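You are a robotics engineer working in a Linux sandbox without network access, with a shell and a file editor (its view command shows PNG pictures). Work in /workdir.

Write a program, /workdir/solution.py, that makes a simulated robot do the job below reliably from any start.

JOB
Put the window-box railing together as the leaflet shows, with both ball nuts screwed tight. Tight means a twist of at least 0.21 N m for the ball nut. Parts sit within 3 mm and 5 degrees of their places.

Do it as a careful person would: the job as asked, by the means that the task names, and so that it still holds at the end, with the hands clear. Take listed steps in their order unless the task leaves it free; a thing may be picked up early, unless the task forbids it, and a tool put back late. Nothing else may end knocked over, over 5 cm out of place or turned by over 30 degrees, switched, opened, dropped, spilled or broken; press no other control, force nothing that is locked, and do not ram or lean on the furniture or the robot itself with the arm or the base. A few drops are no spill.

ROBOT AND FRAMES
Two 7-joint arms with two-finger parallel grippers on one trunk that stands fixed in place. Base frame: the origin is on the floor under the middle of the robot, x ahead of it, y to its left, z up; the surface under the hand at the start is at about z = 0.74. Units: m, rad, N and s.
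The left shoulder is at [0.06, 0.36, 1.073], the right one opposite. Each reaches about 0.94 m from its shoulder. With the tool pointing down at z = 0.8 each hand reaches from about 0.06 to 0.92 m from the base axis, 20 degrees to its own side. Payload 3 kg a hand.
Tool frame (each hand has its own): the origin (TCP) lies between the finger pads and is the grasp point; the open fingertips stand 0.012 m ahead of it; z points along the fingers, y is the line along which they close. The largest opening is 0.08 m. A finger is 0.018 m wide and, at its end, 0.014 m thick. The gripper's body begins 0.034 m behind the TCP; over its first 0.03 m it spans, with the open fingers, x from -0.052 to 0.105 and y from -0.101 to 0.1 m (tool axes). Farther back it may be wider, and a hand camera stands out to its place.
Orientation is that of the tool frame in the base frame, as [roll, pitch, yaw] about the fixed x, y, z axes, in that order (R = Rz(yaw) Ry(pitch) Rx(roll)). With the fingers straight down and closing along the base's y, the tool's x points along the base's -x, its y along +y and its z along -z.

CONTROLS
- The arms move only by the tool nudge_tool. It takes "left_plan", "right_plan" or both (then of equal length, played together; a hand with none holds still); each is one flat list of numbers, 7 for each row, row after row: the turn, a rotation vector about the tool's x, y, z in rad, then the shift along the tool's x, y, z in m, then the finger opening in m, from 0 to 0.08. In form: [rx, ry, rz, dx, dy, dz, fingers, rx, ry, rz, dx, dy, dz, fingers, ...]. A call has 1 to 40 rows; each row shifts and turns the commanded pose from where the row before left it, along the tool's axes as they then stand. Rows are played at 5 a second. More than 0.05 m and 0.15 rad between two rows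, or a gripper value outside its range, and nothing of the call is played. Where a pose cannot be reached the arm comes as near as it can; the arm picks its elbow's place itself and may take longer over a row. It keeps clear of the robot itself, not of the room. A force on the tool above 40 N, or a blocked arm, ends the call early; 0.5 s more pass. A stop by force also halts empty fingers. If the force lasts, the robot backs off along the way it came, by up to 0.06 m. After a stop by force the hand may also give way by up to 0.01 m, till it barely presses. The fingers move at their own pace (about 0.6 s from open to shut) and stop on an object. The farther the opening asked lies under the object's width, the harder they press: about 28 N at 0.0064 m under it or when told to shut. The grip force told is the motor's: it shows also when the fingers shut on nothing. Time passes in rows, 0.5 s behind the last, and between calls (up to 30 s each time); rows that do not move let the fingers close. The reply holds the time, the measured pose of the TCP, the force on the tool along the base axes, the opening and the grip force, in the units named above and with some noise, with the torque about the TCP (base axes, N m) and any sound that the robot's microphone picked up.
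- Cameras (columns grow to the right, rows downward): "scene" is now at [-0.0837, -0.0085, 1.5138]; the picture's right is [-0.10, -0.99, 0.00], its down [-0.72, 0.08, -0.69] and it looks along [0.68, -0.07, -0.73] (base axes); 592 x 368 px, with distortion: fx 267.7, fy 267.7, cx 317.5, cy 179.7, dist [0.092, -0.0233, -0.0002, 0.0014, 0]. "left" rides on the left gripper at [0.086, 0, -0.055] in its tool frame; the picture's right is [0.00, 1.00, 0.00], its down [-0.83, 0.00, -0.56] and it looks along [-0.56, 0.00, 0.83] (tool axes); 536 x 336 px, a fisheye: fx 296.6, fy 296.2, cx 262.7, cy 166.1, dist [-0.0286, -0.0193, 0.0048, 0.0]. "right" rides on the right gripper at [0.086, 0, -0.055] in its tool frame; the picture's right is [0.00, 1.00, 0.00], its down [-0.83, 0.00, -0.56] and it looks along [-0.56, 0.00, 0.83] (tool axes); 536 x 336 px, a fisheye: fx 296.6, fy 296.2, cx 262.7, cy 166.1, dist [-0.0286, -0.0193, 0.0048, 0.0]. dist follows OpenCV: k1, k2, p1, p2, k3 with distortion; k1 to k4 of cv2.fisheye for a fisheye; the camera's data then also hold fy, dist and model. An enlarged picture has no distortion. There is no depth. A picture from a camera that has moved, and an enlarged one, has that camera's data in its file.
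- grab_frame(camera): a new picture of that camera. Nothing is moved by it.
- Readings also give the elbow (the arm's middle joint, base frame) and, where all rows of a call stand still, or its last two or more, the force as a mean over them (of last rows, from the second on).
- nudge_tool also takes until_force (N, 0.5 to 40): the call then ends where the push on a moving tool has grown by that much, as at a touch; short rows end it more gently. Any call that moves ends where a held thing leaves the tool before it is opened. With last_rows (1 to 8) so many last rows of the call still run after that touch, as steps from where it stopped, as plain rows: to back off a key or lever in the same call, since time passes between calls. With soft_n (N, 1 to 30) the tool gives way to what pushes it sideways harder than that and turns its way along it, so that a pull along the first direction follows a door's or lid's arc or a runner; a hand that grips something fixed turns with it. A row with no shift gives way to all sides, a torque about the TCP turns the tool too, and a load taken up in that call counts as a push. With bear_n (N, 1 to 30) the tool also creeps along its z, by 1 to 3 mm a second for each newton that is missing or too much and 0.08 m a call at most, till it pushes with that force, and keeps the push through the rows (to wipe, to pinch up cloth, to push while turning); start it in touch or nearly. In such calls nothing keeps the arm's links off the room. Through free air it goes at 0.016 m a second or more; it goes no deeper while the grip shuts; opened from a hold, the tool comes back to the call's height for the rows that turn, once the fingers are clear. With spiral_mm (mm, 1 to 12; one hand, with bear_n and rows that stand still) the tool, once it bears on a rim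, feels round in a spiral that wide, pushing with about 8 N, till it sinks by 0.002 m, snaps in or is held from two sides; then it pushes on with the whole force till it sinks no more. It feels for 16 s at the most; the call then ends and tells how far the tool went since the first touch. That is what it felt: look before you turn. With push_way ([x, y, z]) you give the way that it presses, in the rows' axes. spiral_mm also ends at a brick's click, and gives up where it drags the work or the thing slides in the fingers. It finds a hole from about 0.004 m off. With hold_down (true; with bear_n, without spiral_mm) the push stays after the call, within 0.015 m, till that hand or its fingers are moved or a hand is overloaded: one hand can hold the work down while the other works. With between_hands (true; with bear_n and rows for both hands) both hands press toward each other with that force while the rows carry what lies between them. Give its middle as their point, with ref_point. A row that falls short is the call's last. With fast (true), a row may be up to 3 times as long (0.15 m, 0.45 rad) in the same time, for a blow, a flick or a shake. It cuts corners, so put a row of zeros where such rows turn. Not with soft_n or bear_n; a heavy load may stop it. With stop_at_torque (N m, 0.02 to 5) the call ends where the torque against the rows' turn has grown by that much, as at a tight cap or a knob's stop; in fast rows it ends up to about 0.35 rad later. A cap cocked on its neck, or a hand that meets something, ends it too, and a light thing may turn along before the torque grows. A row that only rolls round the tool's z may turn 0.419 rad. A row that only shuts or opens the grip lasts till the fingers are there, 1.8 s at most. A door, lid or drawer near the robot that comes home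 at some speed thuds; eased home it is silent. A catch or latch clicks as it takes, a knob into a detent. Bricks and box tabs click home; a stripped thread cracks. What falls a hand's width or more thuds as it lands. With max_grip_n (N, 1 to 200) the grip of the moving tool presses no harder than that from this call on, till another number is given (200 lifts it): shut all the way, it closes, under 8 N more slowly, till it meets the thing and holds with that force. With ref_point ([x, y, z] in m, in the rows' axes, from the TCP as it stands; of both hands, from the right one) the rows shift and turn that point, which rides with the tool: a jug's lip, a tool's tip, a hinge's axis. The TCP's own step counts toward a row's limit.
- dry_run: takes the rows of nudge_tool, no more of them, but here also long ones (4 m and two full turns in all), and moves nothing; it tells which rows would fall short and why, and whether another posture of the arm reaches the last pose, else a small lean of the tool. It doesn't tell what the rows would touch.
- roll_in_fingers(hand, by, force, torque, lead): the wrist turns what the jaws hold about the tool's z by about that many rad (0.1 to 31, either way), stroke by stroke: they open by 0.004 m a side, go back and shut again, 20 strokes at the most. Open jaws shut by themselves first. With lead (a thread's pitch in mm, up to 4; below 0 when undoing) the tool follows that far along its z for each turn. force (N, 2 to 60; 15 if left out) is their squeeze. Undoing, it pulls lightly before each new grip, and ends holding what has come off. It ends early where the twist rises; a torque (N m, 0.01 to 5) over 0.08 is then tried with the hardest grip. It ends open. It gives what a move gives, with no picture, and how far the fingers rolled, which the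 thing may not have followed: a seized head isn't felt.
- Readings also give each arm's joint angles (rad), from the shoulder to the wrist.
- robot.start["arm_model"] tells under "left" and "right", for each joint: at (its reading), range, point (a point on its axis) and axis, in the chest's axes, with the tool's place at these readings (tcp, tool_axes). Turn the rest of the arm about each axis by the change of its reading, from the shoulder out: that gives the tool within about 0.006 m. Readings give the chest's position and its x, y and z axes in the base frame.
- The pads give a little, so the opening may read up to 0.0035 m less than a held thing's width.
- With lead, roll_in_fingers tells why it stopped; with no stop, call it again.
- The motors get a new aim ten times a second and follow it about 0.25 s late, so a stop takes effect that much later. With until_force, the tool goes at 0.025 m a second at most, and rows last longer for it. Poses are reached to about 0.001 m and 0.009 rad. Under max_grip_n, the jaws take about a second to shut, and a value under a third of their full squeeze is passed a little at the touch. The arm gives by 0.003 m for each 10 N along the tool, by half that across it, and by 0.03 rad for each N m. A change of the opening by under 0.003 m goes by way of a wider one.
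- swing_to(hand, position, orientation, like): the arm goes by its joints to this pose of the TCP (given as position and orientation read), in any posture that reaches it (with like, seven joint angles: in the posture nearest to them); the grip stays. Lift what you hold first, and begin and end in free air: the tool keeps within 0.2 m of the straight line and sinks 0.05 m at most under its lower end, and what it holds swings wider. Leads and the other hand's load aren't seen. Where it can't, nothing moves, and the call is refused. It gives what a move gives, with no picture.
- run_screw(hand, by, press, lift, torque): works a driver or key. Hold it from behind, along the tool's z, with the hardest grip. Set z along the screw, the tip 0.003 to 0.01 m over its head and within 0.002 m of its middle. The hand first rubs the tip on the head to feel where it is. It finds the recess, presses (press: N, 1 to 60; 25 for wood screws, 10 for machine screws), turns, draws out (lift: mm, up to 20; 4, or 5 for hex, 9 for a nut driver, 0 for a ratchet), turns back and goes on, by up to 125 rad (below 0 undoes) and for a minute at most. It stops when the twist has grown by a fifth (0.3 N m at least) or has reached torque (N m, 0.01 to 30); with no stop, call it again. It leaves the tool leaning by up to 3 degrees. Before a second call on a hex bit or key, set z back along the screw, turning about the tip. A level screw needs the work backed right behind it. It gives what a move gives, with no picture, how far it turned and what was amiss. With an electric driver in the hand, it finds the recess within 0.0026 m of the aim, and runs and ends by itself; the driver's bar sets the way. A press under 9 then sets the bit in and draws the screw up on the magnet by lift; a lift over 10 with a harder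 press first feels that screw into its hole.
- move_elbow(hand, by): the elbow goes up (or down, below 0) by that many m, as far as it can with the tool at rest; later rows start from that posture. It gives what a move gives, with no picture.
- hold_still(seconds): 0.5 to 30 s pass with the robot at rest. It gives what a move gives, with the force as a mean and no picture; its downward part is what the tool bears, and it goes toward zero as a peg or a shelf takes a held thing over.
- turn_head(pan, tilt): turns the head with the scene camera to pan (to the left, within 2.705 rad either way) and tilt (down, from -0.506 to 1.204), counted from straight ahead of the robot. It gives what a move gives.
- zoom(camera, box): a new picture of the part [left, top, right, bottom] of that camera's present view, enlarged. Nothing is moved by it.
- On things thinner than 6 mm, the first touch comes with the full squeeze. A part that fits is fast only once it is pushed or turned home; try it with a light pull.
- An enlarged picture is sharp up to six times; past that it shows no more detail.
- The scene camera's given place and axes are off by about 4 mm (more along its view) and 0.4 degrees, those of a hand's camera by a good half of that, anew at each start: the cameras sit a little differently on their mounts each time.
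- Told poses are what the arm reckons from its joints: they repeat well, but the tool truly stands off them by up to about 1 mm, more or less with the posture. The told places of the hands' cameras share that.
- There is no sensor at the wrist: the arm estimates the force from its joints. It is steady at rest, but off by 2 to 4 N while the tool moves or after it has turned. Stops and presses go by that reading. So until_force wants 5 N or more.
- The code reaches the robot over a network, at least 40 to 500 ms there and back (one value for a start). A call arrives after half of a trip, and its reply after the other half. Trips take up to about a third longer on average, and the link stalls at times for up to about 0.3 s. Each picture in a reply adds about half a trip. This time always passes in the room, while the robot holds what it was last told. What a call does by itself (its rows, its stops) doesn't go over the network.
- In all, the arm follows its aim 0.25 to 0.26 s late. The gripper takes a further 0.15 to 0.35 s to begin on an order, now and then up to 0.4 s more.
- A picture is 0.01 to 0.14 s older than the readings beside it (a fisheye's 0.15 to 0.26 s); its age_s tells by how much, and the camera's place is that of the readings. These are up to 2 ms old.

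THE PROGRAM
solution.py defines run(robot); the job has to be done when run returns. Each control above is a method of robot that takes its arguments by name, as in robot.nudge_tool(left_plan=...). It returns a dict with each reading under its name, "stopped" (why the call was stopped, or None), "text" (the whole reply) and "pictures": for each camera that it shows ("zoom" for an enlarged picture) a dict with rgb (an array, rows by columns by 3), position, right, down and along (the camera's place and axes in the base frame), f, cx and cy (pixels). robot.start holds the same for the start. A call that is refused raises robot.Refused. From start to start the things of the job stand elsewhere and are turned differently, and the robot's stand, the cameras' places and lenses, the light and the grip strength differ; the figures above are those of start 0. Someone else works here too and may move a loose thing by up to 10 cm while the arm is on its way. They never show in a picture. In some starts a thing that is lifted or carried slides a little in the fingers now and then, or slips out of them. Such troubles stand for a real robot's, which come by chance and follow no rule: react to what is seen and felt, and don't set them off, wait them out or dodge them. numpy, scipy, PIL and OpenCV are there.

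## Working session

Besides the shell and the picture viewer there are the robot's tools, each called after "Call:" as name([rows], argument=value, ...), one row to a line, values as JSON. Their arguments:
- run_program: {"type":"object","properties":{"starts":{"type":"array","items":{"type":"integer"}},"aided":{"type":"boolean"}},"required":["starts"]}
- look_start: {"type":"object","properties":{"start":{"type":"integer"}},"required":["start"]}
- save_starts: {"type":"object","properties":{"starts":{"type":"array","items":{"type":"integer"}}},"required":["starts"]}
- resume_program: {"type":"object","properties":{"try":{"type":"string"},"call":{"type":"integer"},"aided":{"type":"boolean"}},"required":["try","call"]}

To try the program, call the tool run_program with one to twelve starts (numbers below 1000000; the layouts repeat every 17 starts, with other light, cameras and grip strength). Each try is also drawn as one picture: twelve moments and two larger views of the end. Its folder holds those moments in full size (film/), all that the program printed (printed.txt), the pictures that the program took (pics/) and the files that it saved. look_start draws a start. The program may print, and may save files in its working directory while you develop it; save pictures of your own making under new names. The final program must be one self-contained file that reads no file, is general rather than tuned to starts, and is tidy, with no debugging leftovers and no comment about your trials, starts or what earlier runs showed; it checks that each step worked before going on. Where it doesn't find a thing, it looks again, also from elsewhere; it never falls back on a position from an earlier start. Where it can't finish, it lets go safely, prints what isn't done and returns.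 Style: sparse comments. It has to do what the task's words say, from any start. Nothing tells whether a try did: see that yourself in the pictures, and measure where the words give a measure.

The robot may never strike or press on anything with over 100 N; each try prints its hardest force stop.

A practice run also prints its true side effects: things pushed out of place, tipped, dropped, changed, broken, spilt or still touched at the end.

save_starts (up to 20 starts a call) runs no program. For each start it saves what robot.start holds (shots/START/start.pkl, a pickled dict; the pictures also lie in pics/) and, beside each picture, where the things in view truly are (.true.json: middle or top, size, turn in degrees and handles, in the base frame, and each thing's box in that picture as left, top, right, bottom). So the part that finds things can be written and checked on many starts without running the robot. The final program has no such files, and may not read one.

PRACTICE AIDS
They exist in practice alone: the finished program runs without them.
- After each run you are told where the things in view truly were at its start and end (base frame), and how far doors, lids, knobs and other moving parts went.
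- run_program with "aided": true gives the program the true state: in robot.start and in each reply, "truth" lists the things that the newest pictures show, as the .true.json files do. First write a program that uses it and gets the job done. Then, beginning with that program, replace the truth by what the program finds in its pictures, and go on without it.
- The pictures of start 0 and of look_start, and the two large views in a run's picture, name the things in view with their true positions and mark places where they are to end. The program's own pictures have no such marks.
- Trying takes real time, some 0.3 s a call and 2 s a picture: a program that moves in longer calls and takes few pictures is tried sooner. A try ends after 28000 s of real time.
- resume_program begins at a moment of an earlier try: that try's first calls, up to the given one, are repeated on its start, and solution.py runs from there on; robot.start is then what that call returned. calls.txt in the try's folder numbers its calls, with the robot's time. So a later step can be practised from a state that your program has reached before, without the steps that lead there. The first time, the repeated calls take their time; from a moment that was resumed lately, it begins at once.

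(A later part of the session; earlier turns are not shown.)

```bash
cd /workdir && cut -c1-1700 /tmp/cl.txt | sed -E 's/S\.Z9 .*Z(6[0-9]) S/ ... S/' | head -9 | cut -c1-1500
```

```text
033_start54 SSH.Z5 Z6 SS.Z68 n2n3n2n1n8.Z75 n1n3n2n7n5n2n1.Z84 n4Sn1.Z89 n3n3n2n1n12n4.Z97 n1n1n1n3n1n6n5n2n1.Z108 n10S.Z112 n2n3n2n1n5n1n3n1n1n10Sn1.Z126 n2n3n2n1n6n1n1n2n2n1n11Sn1.Z141 n2n3n2n1n6n1n3n2n1n7SS.Z155 n2n3n2n2n6.Z162 n1n1n1n1n3n2n1.Z171 S.Z174 n1n3n1n2n10.Z181 n1n1n3n2n1.Z188 S.Z191 n1n3n2n1n5.Z198 n1n1n3n2n1.Z205 S.Z208 n2n3n2n2n4.Z215 n1n3n2n1.Z221 S.Z224 n2n3n1n2n2n5.Z232 n1n3n2n1.Z238 S.Z241 n2n3n2n1n8.Z248 n1n1n1n1n1n3n2n6n5n1n1.Z261 S.Z264 n2n3n1n2n1n7.Z272 n1n3n1n6n5n2n1.Z281 S.Z284 n2n3n1n2n1n9.Z292 n1n1n1n1n1n3n1n6n5n2n1.Z305 n3SS.Z310 n2n3n2n1n15n3.Z318 n1n1n1n1n3n1n6n5n2n1.Z330 n4Sn1.Z335 n2n3n2n1n7.Z342 n1n1n3n1n6n4n1n1.Z352 n8S.Z356 n2n3n1n2n1n9n1n1n3n2n1n2S.Z371 n2n3n2n1n4.Z378 n2n1n2n2n2n1.Z386 n2n2n2n2n1.Z393 n2n2n2n2n1.Z400 n2n1n1n2n2n2n4n1n3n2n1n2S.Z415 S.Z418 SS.Z422 n2n3n2n1n4.Z429 n2n1n1n1n2n4n2n1.Z439 SS.Z443 n3n3n2n1n7.Z450 n1n1RRRn2n1n2n1n1n1S.Z464 S.Z467 Z468 S.Z471 S.Z474 n2n3n2n1n14n7.Z482 n1n2RRRn2n2n1n1n1S.Z495 S.Z498 Z499 S.Z502 n2n3n1n1n1n9.Z510 n1n2n1n1.Z516 n2Sn1.Z521 n2n3n1n2n1n10n2.Z530 n1n1n1n1n1n2n2n1.Z540 n2Sn1.Z545 n2n3n2n1n10n1.Z553 n1n1n1n2n1n1.Z561 n2Sn1.Z566 n2n3n2n1n13n4.Z574 n1n1n2n2n1.Z581 n2Sn1.Z586 n2n3n1n2n1n7.Z594 n1n2n1n1.Z600 n1S
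033_start56 SSH.Z5 Z6 SS.Z68 n2n3n1n1n6n2n1S.Z78 Z79 S.Z82 n2n3n2n1n7.Z89 n1n3n1n6n4n1n1.Z98 n4Sn1.Z103 n2n2n2n1n11n6.Z111 n1n1n1n1n1n2n1n6n5n1n1.Z124 n18Sn1.Z129 n2n3n2n1n24n5n1n1n3n2n1n9Sn1.Z145 n2n3n1n2n1n4n1n3n2n1n14Sn2.Z160 n1n3n1n2n1n14n3n1n3n1n1n6SS.Z176 n2n3n2n1n6.Z183 n1n1n1n3n2n1.Z191 S.Z194 n1n3n1n1n5.Z201 n1n3n2n1.Z207 S.Z210 n2n2n1n1n1n5.Z218 n1n3n2n1.Z224 S.Z227 n2n2n1n1n5.Z234 n1n3n1n1.Z240 S.Z243 n1n3n1n1n5.Z250 n1n1n1n1n1n3n2n1.Z260 n3Sn1.Z265 n2n2n2n1n4.Z272 n1n1n3n1n6n5n1n1.Z282 n4SS.Z287 n2n3n2n1n1n10.Z295 n1n1n1n1n1n3n1n6n5n2n1.Z308 n4Sn1.Z313 n2n3n1n1n6n2n2S.Z323 Z324 S.Z327 n2n3n2n1n13n6.Z335 n1n1n2n2n6n4n1n1.Z345 n3Sn1.Z350 n2n3n1n1n7.Z357 n1n3n1n6n5n2n1.Z366 n3Sn1.Z371 n2n3n2n1n6.Z378 n1n3n1n6n4n1n1.Z387 n2S.Z391 n2n3n1n1n4.Z398 n2n2n4n2n1.Z405 n2S.Z409 n2n3n1n1n5n2n2S.Z419 Z420 S.Z423 n2n3n1n2n1n4n1n1S.Z434 Z435 S.Z438 Z439 S.Z442 Z443 S.Z446 n2n3n1n2n1n8.Z454 n1n2RRRn2n2n1n1n1S.Z467 S.Z470 Z471 S.Z474 n2n2n2n1n7n1n3n1n1S.Z486 Z487 S.Z490 n2n3n2n1n2n1n3n1n1SS.Z503 n2n3n2n1n11.Z510 n1n1n1n1RRRn2n1n2n1n1n1S.Z526 S.Z529 Z530 SS.Z534 n2n3n1n1n9.Z541 n1n1n1n1n1n2n2n1.Z551 n2Sn1.Z556 n2n3n1n1n10.Z563 n1n2n2n1.Z569 n2Sn1.Z574 n2n3n1n1n10n2.Z582 n1n1n2n2n1.Z589 n2Sn1.Z594 n2n3n1n2n1n10n1.Z603 n1n1n1n1n1n2n2n1.Z613 n2Sn1.Z618 n2n3n1n1n1n7.Z626 n1n2n2n1.Z632 n1S
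033_start57 SSH.Z5 Z6 SS.Z68 n3n3n2n1n9.Z75 n2n3n2n1n6n5n2n1.Z85 n3Sn1.Z90 n3n3n1n2n1n11n2.Z99 n2n1n3n2n6n5n2n1.Z109 n9S.Z113 n3n3n2n1n5n1n3n2n1n13S.Z126 n3n3n2n1n5n1n3n2n1n9SS.Z140 n2n3n2n2n6.Z147 n2n1n1n3n2n1.Z155 S.Z158 n3n3n2n2n5.Z165 n1n1n1n1n3n2n1.Z174 S.Z177 n3n3n2n2n6.Z184 n2n3n2n1.Z190 S.Z193 n2n3n2n2n4.Z200 n2n3n2n1.Z206 S.Z209 n3n3n2n2n4.Z216 n2n3n3n1.Z222 n3Sn1.Z227 n2n3n2n1n7.Z234 n1n3n1n7n3n2n1.Z243 n4n2n1SS.Z250 n2n3n2n1n16n3.Z258 n2n3n1n7n5n2n1.Z267 n4Sn1.Z272 n2n3n2n1n17n8.Z280 n2n1n1n1n3n1n7n5n2n1.Z292 n4Sn2.Z297 n2n3n2n1n16n5.Z305 n2n3n1n6n5n2n1.Z314 n3Sn1.Z319 n2n3n2n1n14n5.Z327 n2n3n1n6n5n2n1.Z336 S.Z339 n3n3n2n1n6.Z346 n2n2n2n2n1.Z353 n2n2n2n2n1.Z360 n2n1n1n2n2n2n1.Z369 n2n1n1n2n2n2n5n1n3n2n1n2S.Z384 S.Z387 SS.Z391 n2n3n2n1n6.Z398 n2n1n1n3n2n1.Z406 SS.Z410 n3n3n1n2n1n6.Z418 n2n2RRRn2n2n1n2n1S.Z431 S.Z434 Z435 SS.Z439 n3n3n2n1n6.Z446 n2n1n1n1n1n2RRRn2n2n1n2n1S.Z463 S.Z466 Z467 S.Z470 n3n3n2n1n7.Z477 n2n2n2n1.Z483 n4Sn2.Z488 n3n3n2n1n8.Z495 n2n2n2n1.Z501 n3Sn1.Z506 n3n3n2n1n10.Z513 n2n3n2n1.Z519 n2SS.Z524 n3n3n3n1n11n2.Z532 n2n1n1n1n2n2n1.Z541 n2Sn2.Z546 n3n3n3n1n14n5.Z554 n2n2n2n1.Z560 n1S
033_start58 SSH.Z5 Z6 SS.Z68 n2n3n2n1n8.Z75 n1n1n1n1n1n3n1n6n5n1n1.Z88 n3Sn1.Z93 n2n3n2n1n14n6.Z101 n1n1n1n3n2n6n5n1n1.Z112 n10S.Z116 n2n3n2n1n5n1n3n1n1n15Sn1.Z130 n2n3n1n2n1n12n1n3n1n1n8SS.Z145 n2n3n2n1n6.Z152 n1n3n2n1.Z158 S.Z161 n2n3n1n1n6.Z168 n1n1n3n2n1.Z175 S.Z178 n2n3n1n1n6.Z185 n1n1n1n1n1n3n2n1.Z195 S.Z198 n2n3n1n2n1n4.Z206 n1n3n2n1.Z212 S.Z215 n2n3n1n2n4.Z222 n1n1n3n2n1.Z229 SS.Z233 n2n3n1n1n12n1.Z241 n1n3n2n6n5n2n1.Z250 n3Sn1.Z255 n2n3n2n1n14n2.Z263 n1n1n1n1n3n2n6n4n1n1.Z275 n4n1Sn1.Z281 n2n3n2n1n10.Z288 n2n3n2n6n5n2n1.Z297 n7Sn1.Z302 n2n3n2n1n24n1n3n2n1S.Z314 n2n3n2n1n13n1.Z322 n1n3n1n6n5n2n1.Z331 n3Sn2.Z336 n2n3n1n1n1n16n2.Z345 n1n1n1n3n2n6n5n2n1.Z356 n2S.Z360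 n2n3n2n1n5.Z367 n2n3n1n1.Z373 S.Z376 n2n3n2n1n6.Z383 n1n1RRRn2n1n2n1n1n1S.Z397 S.Z400 Z401 S.Z404 n2n3n2n1n11n4.Z412 n1n1n2RRRn2n1n1n1n1n1n1n1S.Z429 S.Z432 Z433 S.Z436 n2n3n1n1n9.Z443 n1n2n2n1.Z449 n2Sn1.Z454 n3n3n1n2n1n12n2.Z463 n1n1n2n2n1.Z470 n2Sn1.Z475 n2n3n2n1n8.Z482 n1n1n1n2n2n1.Z490 n2Sn1.Z495 n2n3n1n1n14.Z502 n1n1n1n2n2n1.Z510 n2Sn1.Z515 n2n3n1n1n11n2.Z523 n1n1n2n2n1.Z530 n1S
033_start59 SSH.Z5 Z6 S.Z67 S.Z70 S.Z73 S.Z76 S.Z79 S.Z82 S.Z85 S.Z88 S.Z91 S.Z94 S.Z97 SS.Z101 Z102 Z103 S.Z106 S.Z109 S.Z112 Z113 S.Z116 S.Z119 S.Z122 Z123 S.Z126 n2n3n2n2n2S.Z134 Z135 S.Z138 n2n3n2n1n7.Z145 n1n1n1n1n1n3n1n6n4n1n1.Z158 n3Sn1.Z163 n2n3n2n1n14n1.Z171 n1n3n1n6n5n2n1.Z180 n9Sn1.Z185 n2n2n1n1n1n1n2n1S.Z196 Z197 Z198 S.Z201 n2n3n1n2n1n6n1n3n1n1n13S.Z215 n2n3n1n1n7n1n3n1n1n6S.Z228 n1n3n1n1n8.Z235 n1n2n2n1.Z241 SS.Z245 n2n2n2n1n5.Z252 n1n3n2n1.Z258 S.Z261 n2n3n1n1n5.Z268 n1n3n2n1.Z274 S.Z277 n2n3n1n1n4.Z284 n1n3n2n1.Z290 S.Z293 n2n3n1n1n6.Z300 n1n3n2n1.Z306 S.Z309 n2n2n1n1n6.Z316 n1n3n1n6n5n1n1.Z325 n3SS.Z330 n2n3n2n1n15.Z337 n1n1n1n1n1n2n2n6n4n1n1.Z350 n4n2S.Z355 n2n3n2n1n17n8.Z363 n1n3n1n7n5n2n1.Z372 n3Sn1.Z377 n2n3n2n1n18n7.Z385 n1n1n3n1n6n5n2n1.Z395 n3Sn1.Z400 n2n3n1n1n14n5n1S.Z410 Z411 S.Z414 n2n3n1n1n1n3n1n3n1n1n16Sn1.Z429 n2n3n2n1n10n1n3n1n1S.Z441 n2n3n2n1n16n5.Z449 n1n3n2n6n4n1n1.Z458 n2S.Z462 n2n3n2n1n5.Z469 n1n1n1n2n2n1.Z477 S.Z480 n2n2n2n1n6.Z487 n1n1n2RRRn2n1n1n1n1S.Z501 S.Z504 Z505 S.Z508 n2n3n1n1n11n1.Z516 n1n1n1n1n1n1RRRn2n2n1n1n1S.Z533 S.Z536 Z537 S.Z540 n2n3n2n1n6.Z547 n2n1n2n2n1.Z554 n3Sn1.Z559 n2n3n1n1n10.Z566 n1n1n2n2n1.Z573 n2Sn1.Z578 n2n3n1n2n1n10n2.Z587 n1n1n1n1n2n2n1.Z596 n2SS.Z601 n2n2n1n1n11n1.Z609 n1n1n1n1n1n2n2n1.Z619 n2Sn1.Z624 n2n3n1n1n1n7.Z632 n1n1n1n1n1n2n2n1.Z642 n1S
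033_start60 SSH.Z5 Z6 S.Z67 n3n3n2n1n5n2n1SS.Z78 Z79 S.Z82 n3n3n2n1n11n2.Z90 n1n1n3n2n6n4n2n1.Z100 n4Sn2.Z105 n2n3n2n1n5n2S.Z114 Z115 Z116 S.Z119 n2n3n2n1n6n1n3n1n1n2S.Z132 Z133 S.Z136 n2n3n2n1n4n1n3n2n1n2S.Z149 Z150 S.Z153 n3n3n1n2n1n14n8.Z162 n1n3n1n6n5n2n1.Z171 n9SS.Z176 n2n3n1n2n1n5n1n1n3n2n1n6Sn1.Z192 n2n3n2n2n2S.Z200 Z201 SS.Z205 n2n3n2n1n12n6n1n3n2n1n12Sn1.Z220 n2n3n2n1n2n1n3n2n1n14Sn2.Z234 n2n3n2n1n7n1n3n1n1n8SS.Z248 n2n3n2n2n6.Z255 n1n1n3n2n1.Z262 S.Z265 n1n3n2n2n5.Z272 n1n1n1n1n1n3n2n1.Z282 S.Z285 n2n3n2n2n5.Z292 n1n3n2n1.Z298 S.Z301 n2n3n2n2n6.Z308 n2n3n2n1.Z314 S.Z317 n2n3n2n2n7.Z324 n1n1n3n2n1.Z331 n3Sn1.Z336 n2n3n2n1n5.Z343 n1n1n1n1n1n3n2n6n5n2n1.Z356 n4Sn1.Z361 n2n3n2n1n9.Z368 n1n3n1n6n5n2n1.Z377 n3SS.Z382 n2n3n2n1n12.Z389 n1n1n1n1n1n3n1n6n5n1n1.Z402 n3Sn1.Z407 n2n3n2n1n8.Z414 n1n1n3n2n6n5n2n1.Z424 S.Z427 n2n3n2n1n4n2S.Z436 Z437 S.Z440 n2n3n2n1n7n1n2n2n1n2S.Z453 Z454 S.Z457 n2n3n1n2n1n6n1n2n2n1n2n2n1SS.Z474 Z475 S.Z478 n2n3n1n2n1n9n1n1n3n2n1S.Z492 Z493 S.Z496 n2n3n2n1n8.Z503 n1n3n2n6n5n2n1.Z512 S.Z515 n2n3n2n1n6n1n3n2n1n2S.Z528 n2n3n2n1n4.Z535 n2n1n1n1n1n3n2n1.Z545 SS.Z549 n2n3n2n1n7.Z556 n1n2RRRn2n2n1n2n1S.Z569 S.Z572 Z573 S.Z576 n2n3n2n1n10n2.Z584 n1n1RRRn2n1n2n1n1n1S.Z598 S.Z601 Z602 S.Z605 n3n3n2n1n12.Z612 n1n3n2n1.Z618 n2Sn1.Z623 n2n3n2n1n10.Z630 n1n2n2n1.Z636 n2Sn1.Z641 n2n3n2n1n12n3.Z649 n1n1n1n1n1n2n2n1.Z659 n2SS.Z664 n2n3n2n1n11n1.Z672 n1n2n2n1.Z678 n2SS.Z683 n2n3n1n2n1n13.Z691 n1n2n2n1.Z697 n1S
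033_start61 SSH.Z5 Z6 SS.Z68 n2n3n2n1n10n2.Z76 n1n1n1n3n2n6n5n1n1.Z87 n5S.Z91 n2n3n2n1n10n1n3n1n1n3SS.Z105 n2n3n2n1n7.Z112 n1n1n1n3n2n2n1.Z121 n1n1n3n2n1n6n4n2n1.Z132 n6S.Z136 n2n3n1n1n2n1n3n1n1n10SS.Z150 n2n3n1n2n1n4n1n3n1n1n22Sn1.Z165 n2n3n2n1n16n2n1n3n1n1n15Sn2.Z180 n2n3n2n1n6n1n1n1n1n6SS.Z194 n2n3n1n1n1n5.Z202 n1n1n2n2n1n1.Z210 n1n2n2n1n1.Z217 n1n1n1n2n2n1n1.Z226 n1n1n1n1n2n2n1n5n1n1n1n1n3n2n1S.Z244 S.Z247 S.Z250 n1n3n1n1n1n6.Z258 n1n1n3n2n1.Z265 S.Z268 n2n3n2n1n5.Z275 n1n1n3n2n1.Z282 S.Z285 n2n3n2n1n6.Z292 n1n1n1n1n1n3n2n1.Z302 S.Z305 n1n3n2n1n4.Z312 n1n3n2n1.Z318 S.Z321 n1n3n2n1n5.Z328 n1n3n2n1.Z334 S.Z337 n2n3n1n1n6.Z344 n1n1n1n3n2n6n5n1n1.Z355 S.Z358 n2n3n2n1n9.Z365 n1n1n3n1n6n5n1n1.Z375 n4SS.Z380 n2n3n2n1n9.Z387 n1n3n1n6n4n2n1.Z396 S.Z399 n2n3n1n1n1n10.Z407 n1n3n1n6n5n2n1.Z416 n3Sn1.Z421 n2n3n1n1n13n2.Z429 n1n3n1n6n4n2n1.Z438 S.Z441 n2n3n2n1n6.Z448 n1n2n2n1n1.Z455 n1n1n1n3n1n1.Z463 S.Z466 n2n3n1n1n6.Z473 n1n1RRRn2n2n1n1n1S.Z486 S.Z489 Z490 S.Z493 n3n2n2n1n6n1n3n1n1n2SS.Z507 n3n3n2n1n9.Z514 n1n1n1n1n1n1RRRn2n1n1n1n1n1n1n1S.Z534 S.Z537 Z538 SS.Z542 n2n3n2n1n9.Z549 n1n2n2n1.Z555 n2Sn1.Z560 n2n3n1n1n1n13n3.Z569 n1n1n1n2n2n1.Z577 n4Sn1.Z582 n3n3n2n1n4n2S.Z591 Z592 S.Z595 n3n3n1n2n1n8.Z603 n1n1n1n2n2n1.Z611 n2Sn1.Z616 n2n3n2n1n8.Z623 n1n2n2n1.Z629 n2Sn1.Z634 n2n3n2n1n7n1n3n1n1S.Z646 Z647 S.Z650 n2n3n1n1n1n11n1.Z659 n1n2n2n1.Z665 n1S
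033_start62 SSH.Z5 Z6 SS.Z68 n2n3n2n1n9.Z75 n1n1n1n1n3n1n6n4n1n1.Z87 n3SS.Z92 n2n3n1n2n1n12.Z100 n1n1n3n1n6n4n1n1.Z110 n12SS.Z115 n2n3n1n2n1n18n4n1n1n3n1n2n28S.Z131 n3n2n1n2n2n2S.Z140 Z141 S.Z144 n2n3n1n2n1n19n1n3n1n1SS.Z158 n2n3n1n1n5.Z165 n1n3n2n1.Z171 S.Z174 n2n3n1n1n5.Z181 n1n1n3n2n1.Z188 S.Z191 n2n3n1n1n5.Z198 n1n1n3n2n1.Z205 S.Z208 n2n3n1n2n6.Z215 n1n1n3n2n1.Z222 S.Z225 n2n3n1n1n6.Z232 n1n3n2n1.Z238 S.Z241 n2n3n1n1n7.Z248 n1n1n1n3n2n6n5n1n1.Z259 S.Z262 n2n3n1n2n1n6.Z270 n1n1n1n2n2n7n5n1n1.Z281 n5SS.Z286 n2n2n1n1n1n16n2.Z295 n1n3n2n6n5n2n1.Z304 n4Sn2.Z309 n2n3n2n1n15n7.Z317 n1n3n1n6n5n2n1.Z326 S.Z329 n2n3n1n1n7.Z336 n1n1n3n1n6n5n1n1.Z346 n2S.Z350 n2n3n2n1n4.Z357 n1n1n3n2n1.Z364 n2S.Z368 n2n3n1n1n8.Z375 n1n1n1n1RRRn2n2n1n1n1S.Z390 S.Z393 Z394 S.Z397 n2n3n2n1n10n5.Z405 n1n1RRRn2n1n1n1n2n1n1n1S.Z421 S.Z424 Z425 S.Z428 n2n3n1n1n8.Z435 n1n1n2n1n1.Z442 n3Sn1.Z447 n2n2n2n1n11n1.Z455 n1n2n2n1.Z461 n2Sn1.Z466 n2n3n1n1n10n2.Z474 n1n1n1n1n1n2n2n1.Z484 n2Sn1.Z489 n2n3n1n1n13n4.Z497 n1n2n2n1.Z503 n2Sn1.Z508 n2n3n2n1n11n2.Z516 n1n1n1n2n2n1.Z524 n1S
033_start63 SSH.Z5 Z6 S.Z67 S.Z70 S.Z73 Z74 SS.Z78 n2n3n2n1n9.Z85 n1n1n1n1n1n3n2n6n5n1n1.Z98 S.Z101 n2n3n1n2n1n14n4.Z110 n1n1n3n1n6n5n2n1.Z120 n9Sn1.Z125 n2n3n2n1n4n1n3n1n1n10Sn1.Z139 n2n3n2n1n10n6n1n3n1n1n11Sn2.Z154 n2n3n2n1n7n1n3n1n1n6SS.Z168 n2n3n1n2n7.Z175 n1n3n2n1.Z181 n2S.Z185 n1n3n1n2n7.Z192 n1n3n2n1.Z198 S.Z201 n2n3n2n2n4.Z208 n1n1n3n2n1.Z215 S.Z218 n2n3n2n2n4.Z225 n1n1n3n2n1.Z232 S.Z235 n1n4n1n2n4.Z242 n1n3n2n1.Z248 S.Z251 n2n3n2n1n6.Z258 n1n3n2n6n5n1n1.Z267 S.Z270 n2n3n2n1n6.Z277 n1n3n2n6n5n2n1.Z286 n3SS.Z291 n3n3n2n1n13n1.Z299 n1n3n2n6n5n2n1.Z308 n3Sn1.Z313 n2n3n1n2n1n14n2.Z322 n1n1n3n2n6n5n2n1.Z332 S.Z335 n2n3n1n2n1n6.Z343 n1n3n1n6n5n2n1.Z352 n2S.Z356 n2n3n1n1n4.Z363 n2n1n1n3n2n1.Z371 S.Z374 n2n3n2n1n7.Z381 n1n1RRRn2n2n1n2n1S.Z394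 S.Z397 Z398 S.Z401 n2n3n2n1n9n1n3n1n1SS.Z414 n2n3n2n1n7.Z421 n1n1RRRn2n2n2n2n1S.Z434 S.Z437 Z438 SS.Z442 n2n3n2n1n8.Z449 n2n2n2n1.Z455 n2Sn1.Z460 n2n3n2n1n5n2S.Z469 Z470 Z471 Z472 S.Z475 n2n3n1n1n11n2.Z483 n1n1n2n2n1.Z490 n2Sn1.Z495 n2n3n2n1n12n3.Z503 n1n2n2n1.Z509 n2Sn1.Z514 n2n3n2n1n6n2n2S.Z524 Z525 S.Z528 n2n3n2n1n12.Z535 n1n1n2n2n1.Z542 n5Sn1.Z547 n2n3n1n1n5n2S.Z556 Z557 S.Z560 n2n3n2n1n6n1n3n2n1S.Z572 Z573 S.Z576 n2n3n1n1n10n2.Z584 n1n2n2n1.Z590 n1S
```

```bash
cd /workdir && ls /tmp/bash_jobs.1000/92fc4c8e8f48; cat /tmp/bash_jobs.1000/92fc4c8e8f48/rc; wc o1.txt o2.txt; grep -c TROUBLE o1.txt o2.txt; cut -c1-200 o1.txt | head -60
```

```text
pid
stderr
stdout
waiter
   4  458 3408 o1.txt
   5  558 4121 o2.txt
   9 1016 7529 total
o1.txt:0
o2.txt:0
031_start51 [0.69 0.05] pocR0.9(z8 L52 y0:-4,-7) pocR1.2(z4 L76 y-0:-7,-4) [baR0.7(z11 L62 y-90:0,0 2.3s) [ 0.01 -0.24]>[-0.15  0.23] t24] [fiL2.2(z8 L28 y0:0,0) [ 0.17 -0.05]>[-0.07 -0.08] t33] [picL
031_start52 [ 0.69 -0.05] pocR1.0(z4 L35 y0:-6,-10) [pocR1.9(z21 L60 y-0:0,0 18.5s) [ 0.06 -0.24]>[-0.1   0.06] t25] pocR0.9(z4 L35 y-0:-7,-4) [picR2.1(z8 L36 y180:0,0) [ 0.13 -0.14]>[-0.12  0.06] t37
031_start53 [ 0.59 -0.05] pocR1.0(z8 L49 y-0:-4,-7) pocR0.9(z8 L91 y0:-7,-4 3.7s) [picR0.7(z20 L37 y-0:0,-6 8.5s) [ 0.06 -0.26]>[-0.07 -0.08] t22] [fiR0.8(z4 L13 y-0:0,0) [ 0.23 -0.04]>[ 0.11 -0.04] t
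028_start37 [0.59 0.  ] pocR1.0(z11 L34 y90:-7,-4 1.2s) pocR1.1(z8 L63 y-0:-10,-5 2.2s) [picR0.3(z8 L29 y0:0,0) [0.12 0.04]>[-0.07  0.09] t13] [fiR0.4(z8 L42 y0:0,0 1.2s) [ 0.2 -0. ]>[-0.07 -0.12] t20cat: /tmp/bash_jobs.1000/92fc4c8e8f48/rc: No such file or directory
```

```bash
cd /workdir && wc -l src/*.py && cat src/a_geom.py src/b_parts.py
```

```text
  142 src/a_geom.py
   92 src/b_parts.py
  335 src/c_view.py
  198 src/d_arm.py
  289 src/e_plan.py
  722 src/f_job.py
 1778 total
"""Assembles the window-box railing: post collars, pickets, picket collars, top rail, ball nuts, finials."""
import functools
import itertools
from collections import namedtuple

import cv2
import numpy as np
from scipy.spatial import ConvexHull
from scipy.spatial.transform import Rotation

TABLE = 0.74
X, Y, Z = np.eye(3)
norm = np.linalg.norm


# ---------------------------------------------------------------- poses (4 x 4 matrices)

def frame(p=(0, 0, 0), rot=(0, 0, 0)):
    T = np.eye(4)
    T[:3, :3] = cv2.Rodrigues(np.array(rot, float))[0] if np.ndim(rot) == 1 else rot
    T[:3, 3] = p
    return T


def inv(T):
    return frame(-T[:3, :3].T @ T[:3, 3], T[:3, :3].T)


def apply(T, P):
    return np.asarray(P) @ T[:3, :3].T + T[:3, 3]


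def rotvec(R):
    return Rotation.from_matrix(R[:3, :3]).as_rotvec()


def upright(x, y, yaw=0.0, z=TABLE):
    return frame((x, y, z), Z * yaw)


def shifted(T, d):
    return frame(d) @ T


def yaw_of(T):
    return np.arctan2(T[1, 0], T[0, 0])


def wrap(a, period=2 * np.pi):
    return (a + period / 2) % period - period / 2


def between(A, B, t):
    return frame(A[:3, 3] + t * (B[:3, 3] - A[:3, 3]), A[:3, :3] @ frame(rot=t * rotvec(inv(A) @ B))[:3, :3])


# ---------------------------------------------------------------- shapes

def square(half, z, corner=0.0, at=(0, 0)):
    a, b = np.broadcast_to(half, 2)
    if corner:
        quarter = [(a, b - corner), (a - corner, b), (corner - a, b), (-a, b - corner)]
    else:
        quarter = [(a, b), (-a, b)]
    return [(at[0] + s * x, at[1] + s * y, z) for s in (1, -1) for x, y in quarter]


def circle(r, z, at=(0, 0), n=24):
    return [(at[0] + r * np.cos(t), at[1] + r * np.sin(t), z) for t in np.arange(n) * 2 * np.pi / n]


def turned(profile, at=(0, 0)):
    return sum((circle(r, z, at) for r, z in profile), [])


def bar(half, z0, z1, corner=0.0, at=(0, 0)):
    return square(half, z0, corner, at) + square(half, z1, corner, at)


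def box_gap(P, boxes):
    return norm(np.maximum(0, np.maximum(boxes[:, 0] - P[:, None], P[:, None] - boxes[:, 1])), axis=2).min(initial=1)


class Shape:
    """Convex solids, whose outlines show in a picture, and closed lines on their faces."""

    def __init__(self, solids, marks=(), spacing=0.006):
        self.planes, ends, faces, dots, count = [], [], [], [], 0
        for points in solids:
            hull = ConvexHull(points)
            for corners in hull.points[hull.simplices]:
                n = int(2 * norm(np.ptp(corners, axis=0)) / spacing) + 1
                i, j = np.triu_indices(n + 1)
                dots.append(np.c_[i, j - i, n - j] @ corners / n)
            self.planes.append(np.unique(hull.equations.round(7), axis=0))
            for i, neighbours in enumerate(hull.neighbors):
                for j in neighbours:
                    if j > i and hull.equations[i, :3] @ hull.equations[j, :3] < 0.99995:
                        ends.append(count + np.intersect1d(hull.simplices[i], hull.simplices[j]))
                        faces.append(hull.equations[[i, j]])
            count += len(points)
        for points in marks:
            for i in range(len(points)):
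                ends.append([count + i, count + (i + 1) % len(points)])
                faces.append([[0, 0, 0, 1], [0, 0, 0, -1]])
            count += len(points)
        self.solids = [np.array(s) for s in solids]
        self.corners = np.vstack(list(solids) + list(marks))
        self.ends, self.faces = np.array(ends), np.array(faces)
        self.size = norm(np.ptp(self.corners, axis=0))
        self.bounds = np.array([[self.corners.min(0), self.corners.max(0)]])
        self.boxes = np.array([[solid.min(0), solid.max(0)] for solid in self.solids])
        dots = np.vstack([self.corners] + dots)
        self.dots = dots[np.unique((dots / (spacing, spacing, spacing / 3)).round(), axis=0, return_index=True)[1]]

    def holds(self, P):
        return np.any([(P @ planes[:, :3].T + planes[:, 3]).max(-1) <= 0 for planes in self.planes], axis=0)

    def hides(self, eye, P):
        hidden = np.zeros(len(P), bool)
        ray = P - eye
        reach = 1 - 3e-4 / norm(ray, axis=1)
        for planes in self.planes:
            outside = planes[:, :3] @ eye + planes[:, 3] + 5e-5
            rate = ray @ planes[:, :3].T + 1e-12
            t = -outside / rate
            enter, leave = np.where(rate < 0, t, 0).max(1), np.where(rate > 0, t, 9).min(1)
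            hidden |= enter < np.minimum(leave, reach)
        return hidden

    def outline(self, eye, step):
        """Edge numbers, fractions along them and points of the lines that show from eye."""
        front = self.faces @ np.append(eye, 1) > 0
        edges = np.flatnonzero(front[:, 0] != front[:, 1])
        a, b = self.corners[self.ends[edges].T]
        along = np.cumsum(norm(b - a, axis=1))
        marks = np.arange(step / 2, along[-1], step)
        k = np.searchsorted(along, marks)
        t = 1 - (along[k] - marks) / norm(b - a, axis=1)[k]
        P = a[k] + t[:, None] * (b - a)[k]
        shown = ~self.hides(eye, P)
        return edges[k][shown], t[shown], P[shown]


# ---------------------------------------------------------------- the kit, each part standing on z = 0

HOLES = [0.056 * k for k in range(-2, 3)]
POSTS = [-0.175, 0.175]
TUBE_TOP, POST_TOP, STUD_TOP, HOLE_FLOOR = 0.0455, 0.1755, 0.205, 0.009
PICKET_LENGTH, RAIL_HEIGHT = 0.205, 0.014
PICKET_TOP, RAIL_TOP = HOLE_FLOOR + PICKET_LENGTH, POST_TOP + RAIL_HEIGHT
SLOTS, SLOT_FLOOR = [0.052 * k for k in range(-2, 3)], 0.006


def collar_shape(half, wall, top, height, hole):
    return Shape([bar(half, 0, wall, 0.0014) + square(top, height, 0.0014)], [square(hole, height, 0.0004)])


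def base_shape():
    solids = [[(x, y, z + 0.0255) for y in (-0.1995, 0.1995) for x, z, _ in square((0.0195, 0.02), 0, 0.0014)]]
    for y in POSTS:
        solids += [bar((0.06, 0.0198), 0, 0.0053, at=(0, y)),
                   bar(0.0125, TUBE_TOP, POST_TOP - 0.0025, 0.0012, (0, y)) + square(0.01, POST_TOP, 0.0006, (0, y)),
                   turned([(0.004, POST_TOP), (0.004, STUD_TOP - 0.001), (0.003, STUD_TOP)], (0, y))]
    return Shape(solids, [square(0.0062, TUBE_TOP, at=(0, y)) for y in HOLES])


SHAPES = {
    'base': base_shape(),
    'rack': Shape([bar((0.1325, 0.0403), 0, 0.04)]),
    'leaflet': Shape([[(x, y, z) for y in (-0.21, 0.21) for x, z in ((0, 0), (0.155, 0.257), (0.16, 0))]],
                     spacing=0.02),
    'picket': Shape([bar(0.0027, 0, PICKET_LENGTH, 0.0002) + bar(0.006, 0.007, PICKET_LENGTH - 0.007, 0.0003)]),
    'rail': Shape([bar((0.0147, 0.195), 0, RAIL_HEIGHT - 0.001, 0.001) + square((0.0137, 0.194), RAIL_HEIGHT, 0.0005)],
                  [square(0.0067, RAIL_HEIGHT, at=(0, y)) for y in HOLES]
                  + [circle(0.0046, RAIL_HEIGHT, (0, y)) for y in POSTS]),
    'post collar': collar_shape(0.0194, 0.0114, 0.0158, 0.0187, 0.013),
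    'picket collar': collar_shape(0.013, 0.0102, 0.0095, 0.0168, 0.0065),
    'finial': Shape([bar(0.011, 0, 0.026, 0.0009) + square(0.0065, 0.03, 0.0009),
                     turned([(0.005, 0.031), (0.0102, 0.0358), (0.011, 0.0412), (0.0073, 0.05), (0.0023, 0.0555)])],
                    [square(0.011, 0.026, 0.0009)]),
    'ball nut': Shape([turned([(0.0118, 0), (0.0118, 0.008)]),
                       turned([(0.01, 0.009), (0.0159, 0.016), (0.0159, 0.0254), (0.0131, 0.0313), (0.0103, 0.0347),
                               (0.005, 0.0372)])]),
}


# places: along the base; seat: height of the part's foot when home; entry: height at which it meets the work;
# depth: how far it is pushed on from above; hold: height of the pads on the part; turns: in how many ways it fits;
# rests: the tilts at which it may lie on the table; rights: a tilt from which it falls upright.
Kind = namedtuple('Kind', 'places seat entry depth hold width turns rests rights')
LYING, FLAT = (0, np.pi / 2), (0, np.pi / 2, 2.05, np.pi)
KIT = {
    'post collar': Kind(POSTS, TUBE_TOP, STUD_TOP, 0.0425, 0.006, 0.0388, 4, FLAT, 0.6),
    'picket': Kind(HOLES, HOLE_FLOOR, TUBE_TOP, TUBE_TOP - HOLE_FLOOR, PICKET_LENGTH - 0.019, 0.012, 4, LYING[1:], 0),
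    'picket collar': Kind(HOLES, TUBE_TOP, PICKET_TOP, 0.0425, 0.006, 0.026, 4, FLAT, 0.6),
    'rail': Kind([0.0], POST_TOP, PICKET_TOP, PICKET_TOP - POST_TOP, 0.0135, 0.03, 2, (0,), 0),
    'ball nut': Kind(POSTS, RAIL_TOP, STUD_TOP, 0.008, 0.02, 0.032, 8, (0, 1.35), 0.15),
    'finial': Kind(HOLES, RAIL_TOP, PICKET_TOP, PICKET_TOP - RAIL_TOP, 0.022, 0.022, 4, LYING, 0.17),
}


class Thing:
    def __init__(self, kind, pose):
        self.kind, self.shape, self.pose = kind, SHAPES[kind], pose

    @property
    def corners(self):
        return apply(self.pose, self.shape.corners)

    @property
    def middle(self):
        return apply(self.pose, self.shape.bounds[0].mean(0))

    @property
    def tilt(self):
        return np.arccos(np.clip(self.pose[2, 2], -1, 1))

    @property
    def fallen(self):
        return self.tilt > 0.5

    def distance(self, P):
        return box_gap(apply(inv(self.pose), np.atleast_2d(P)), self.shape.bounds)

    def spun(self, angle):
        """The pose turned about the vertical through the middle."""
        return frame(self.middle, Z * angle) @ frame(-self.middle) @ self.pose


def resting(kind, tilt):
    """The pose of a part that is tilted about its x axis and lies centred on z = 0."""
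    thing = Thing(kind, frame(rot=X * tilt))
    return shifted(thing.pose, -np.r_[thing.middle[:2], thing.corners[:, 2].min()])
```

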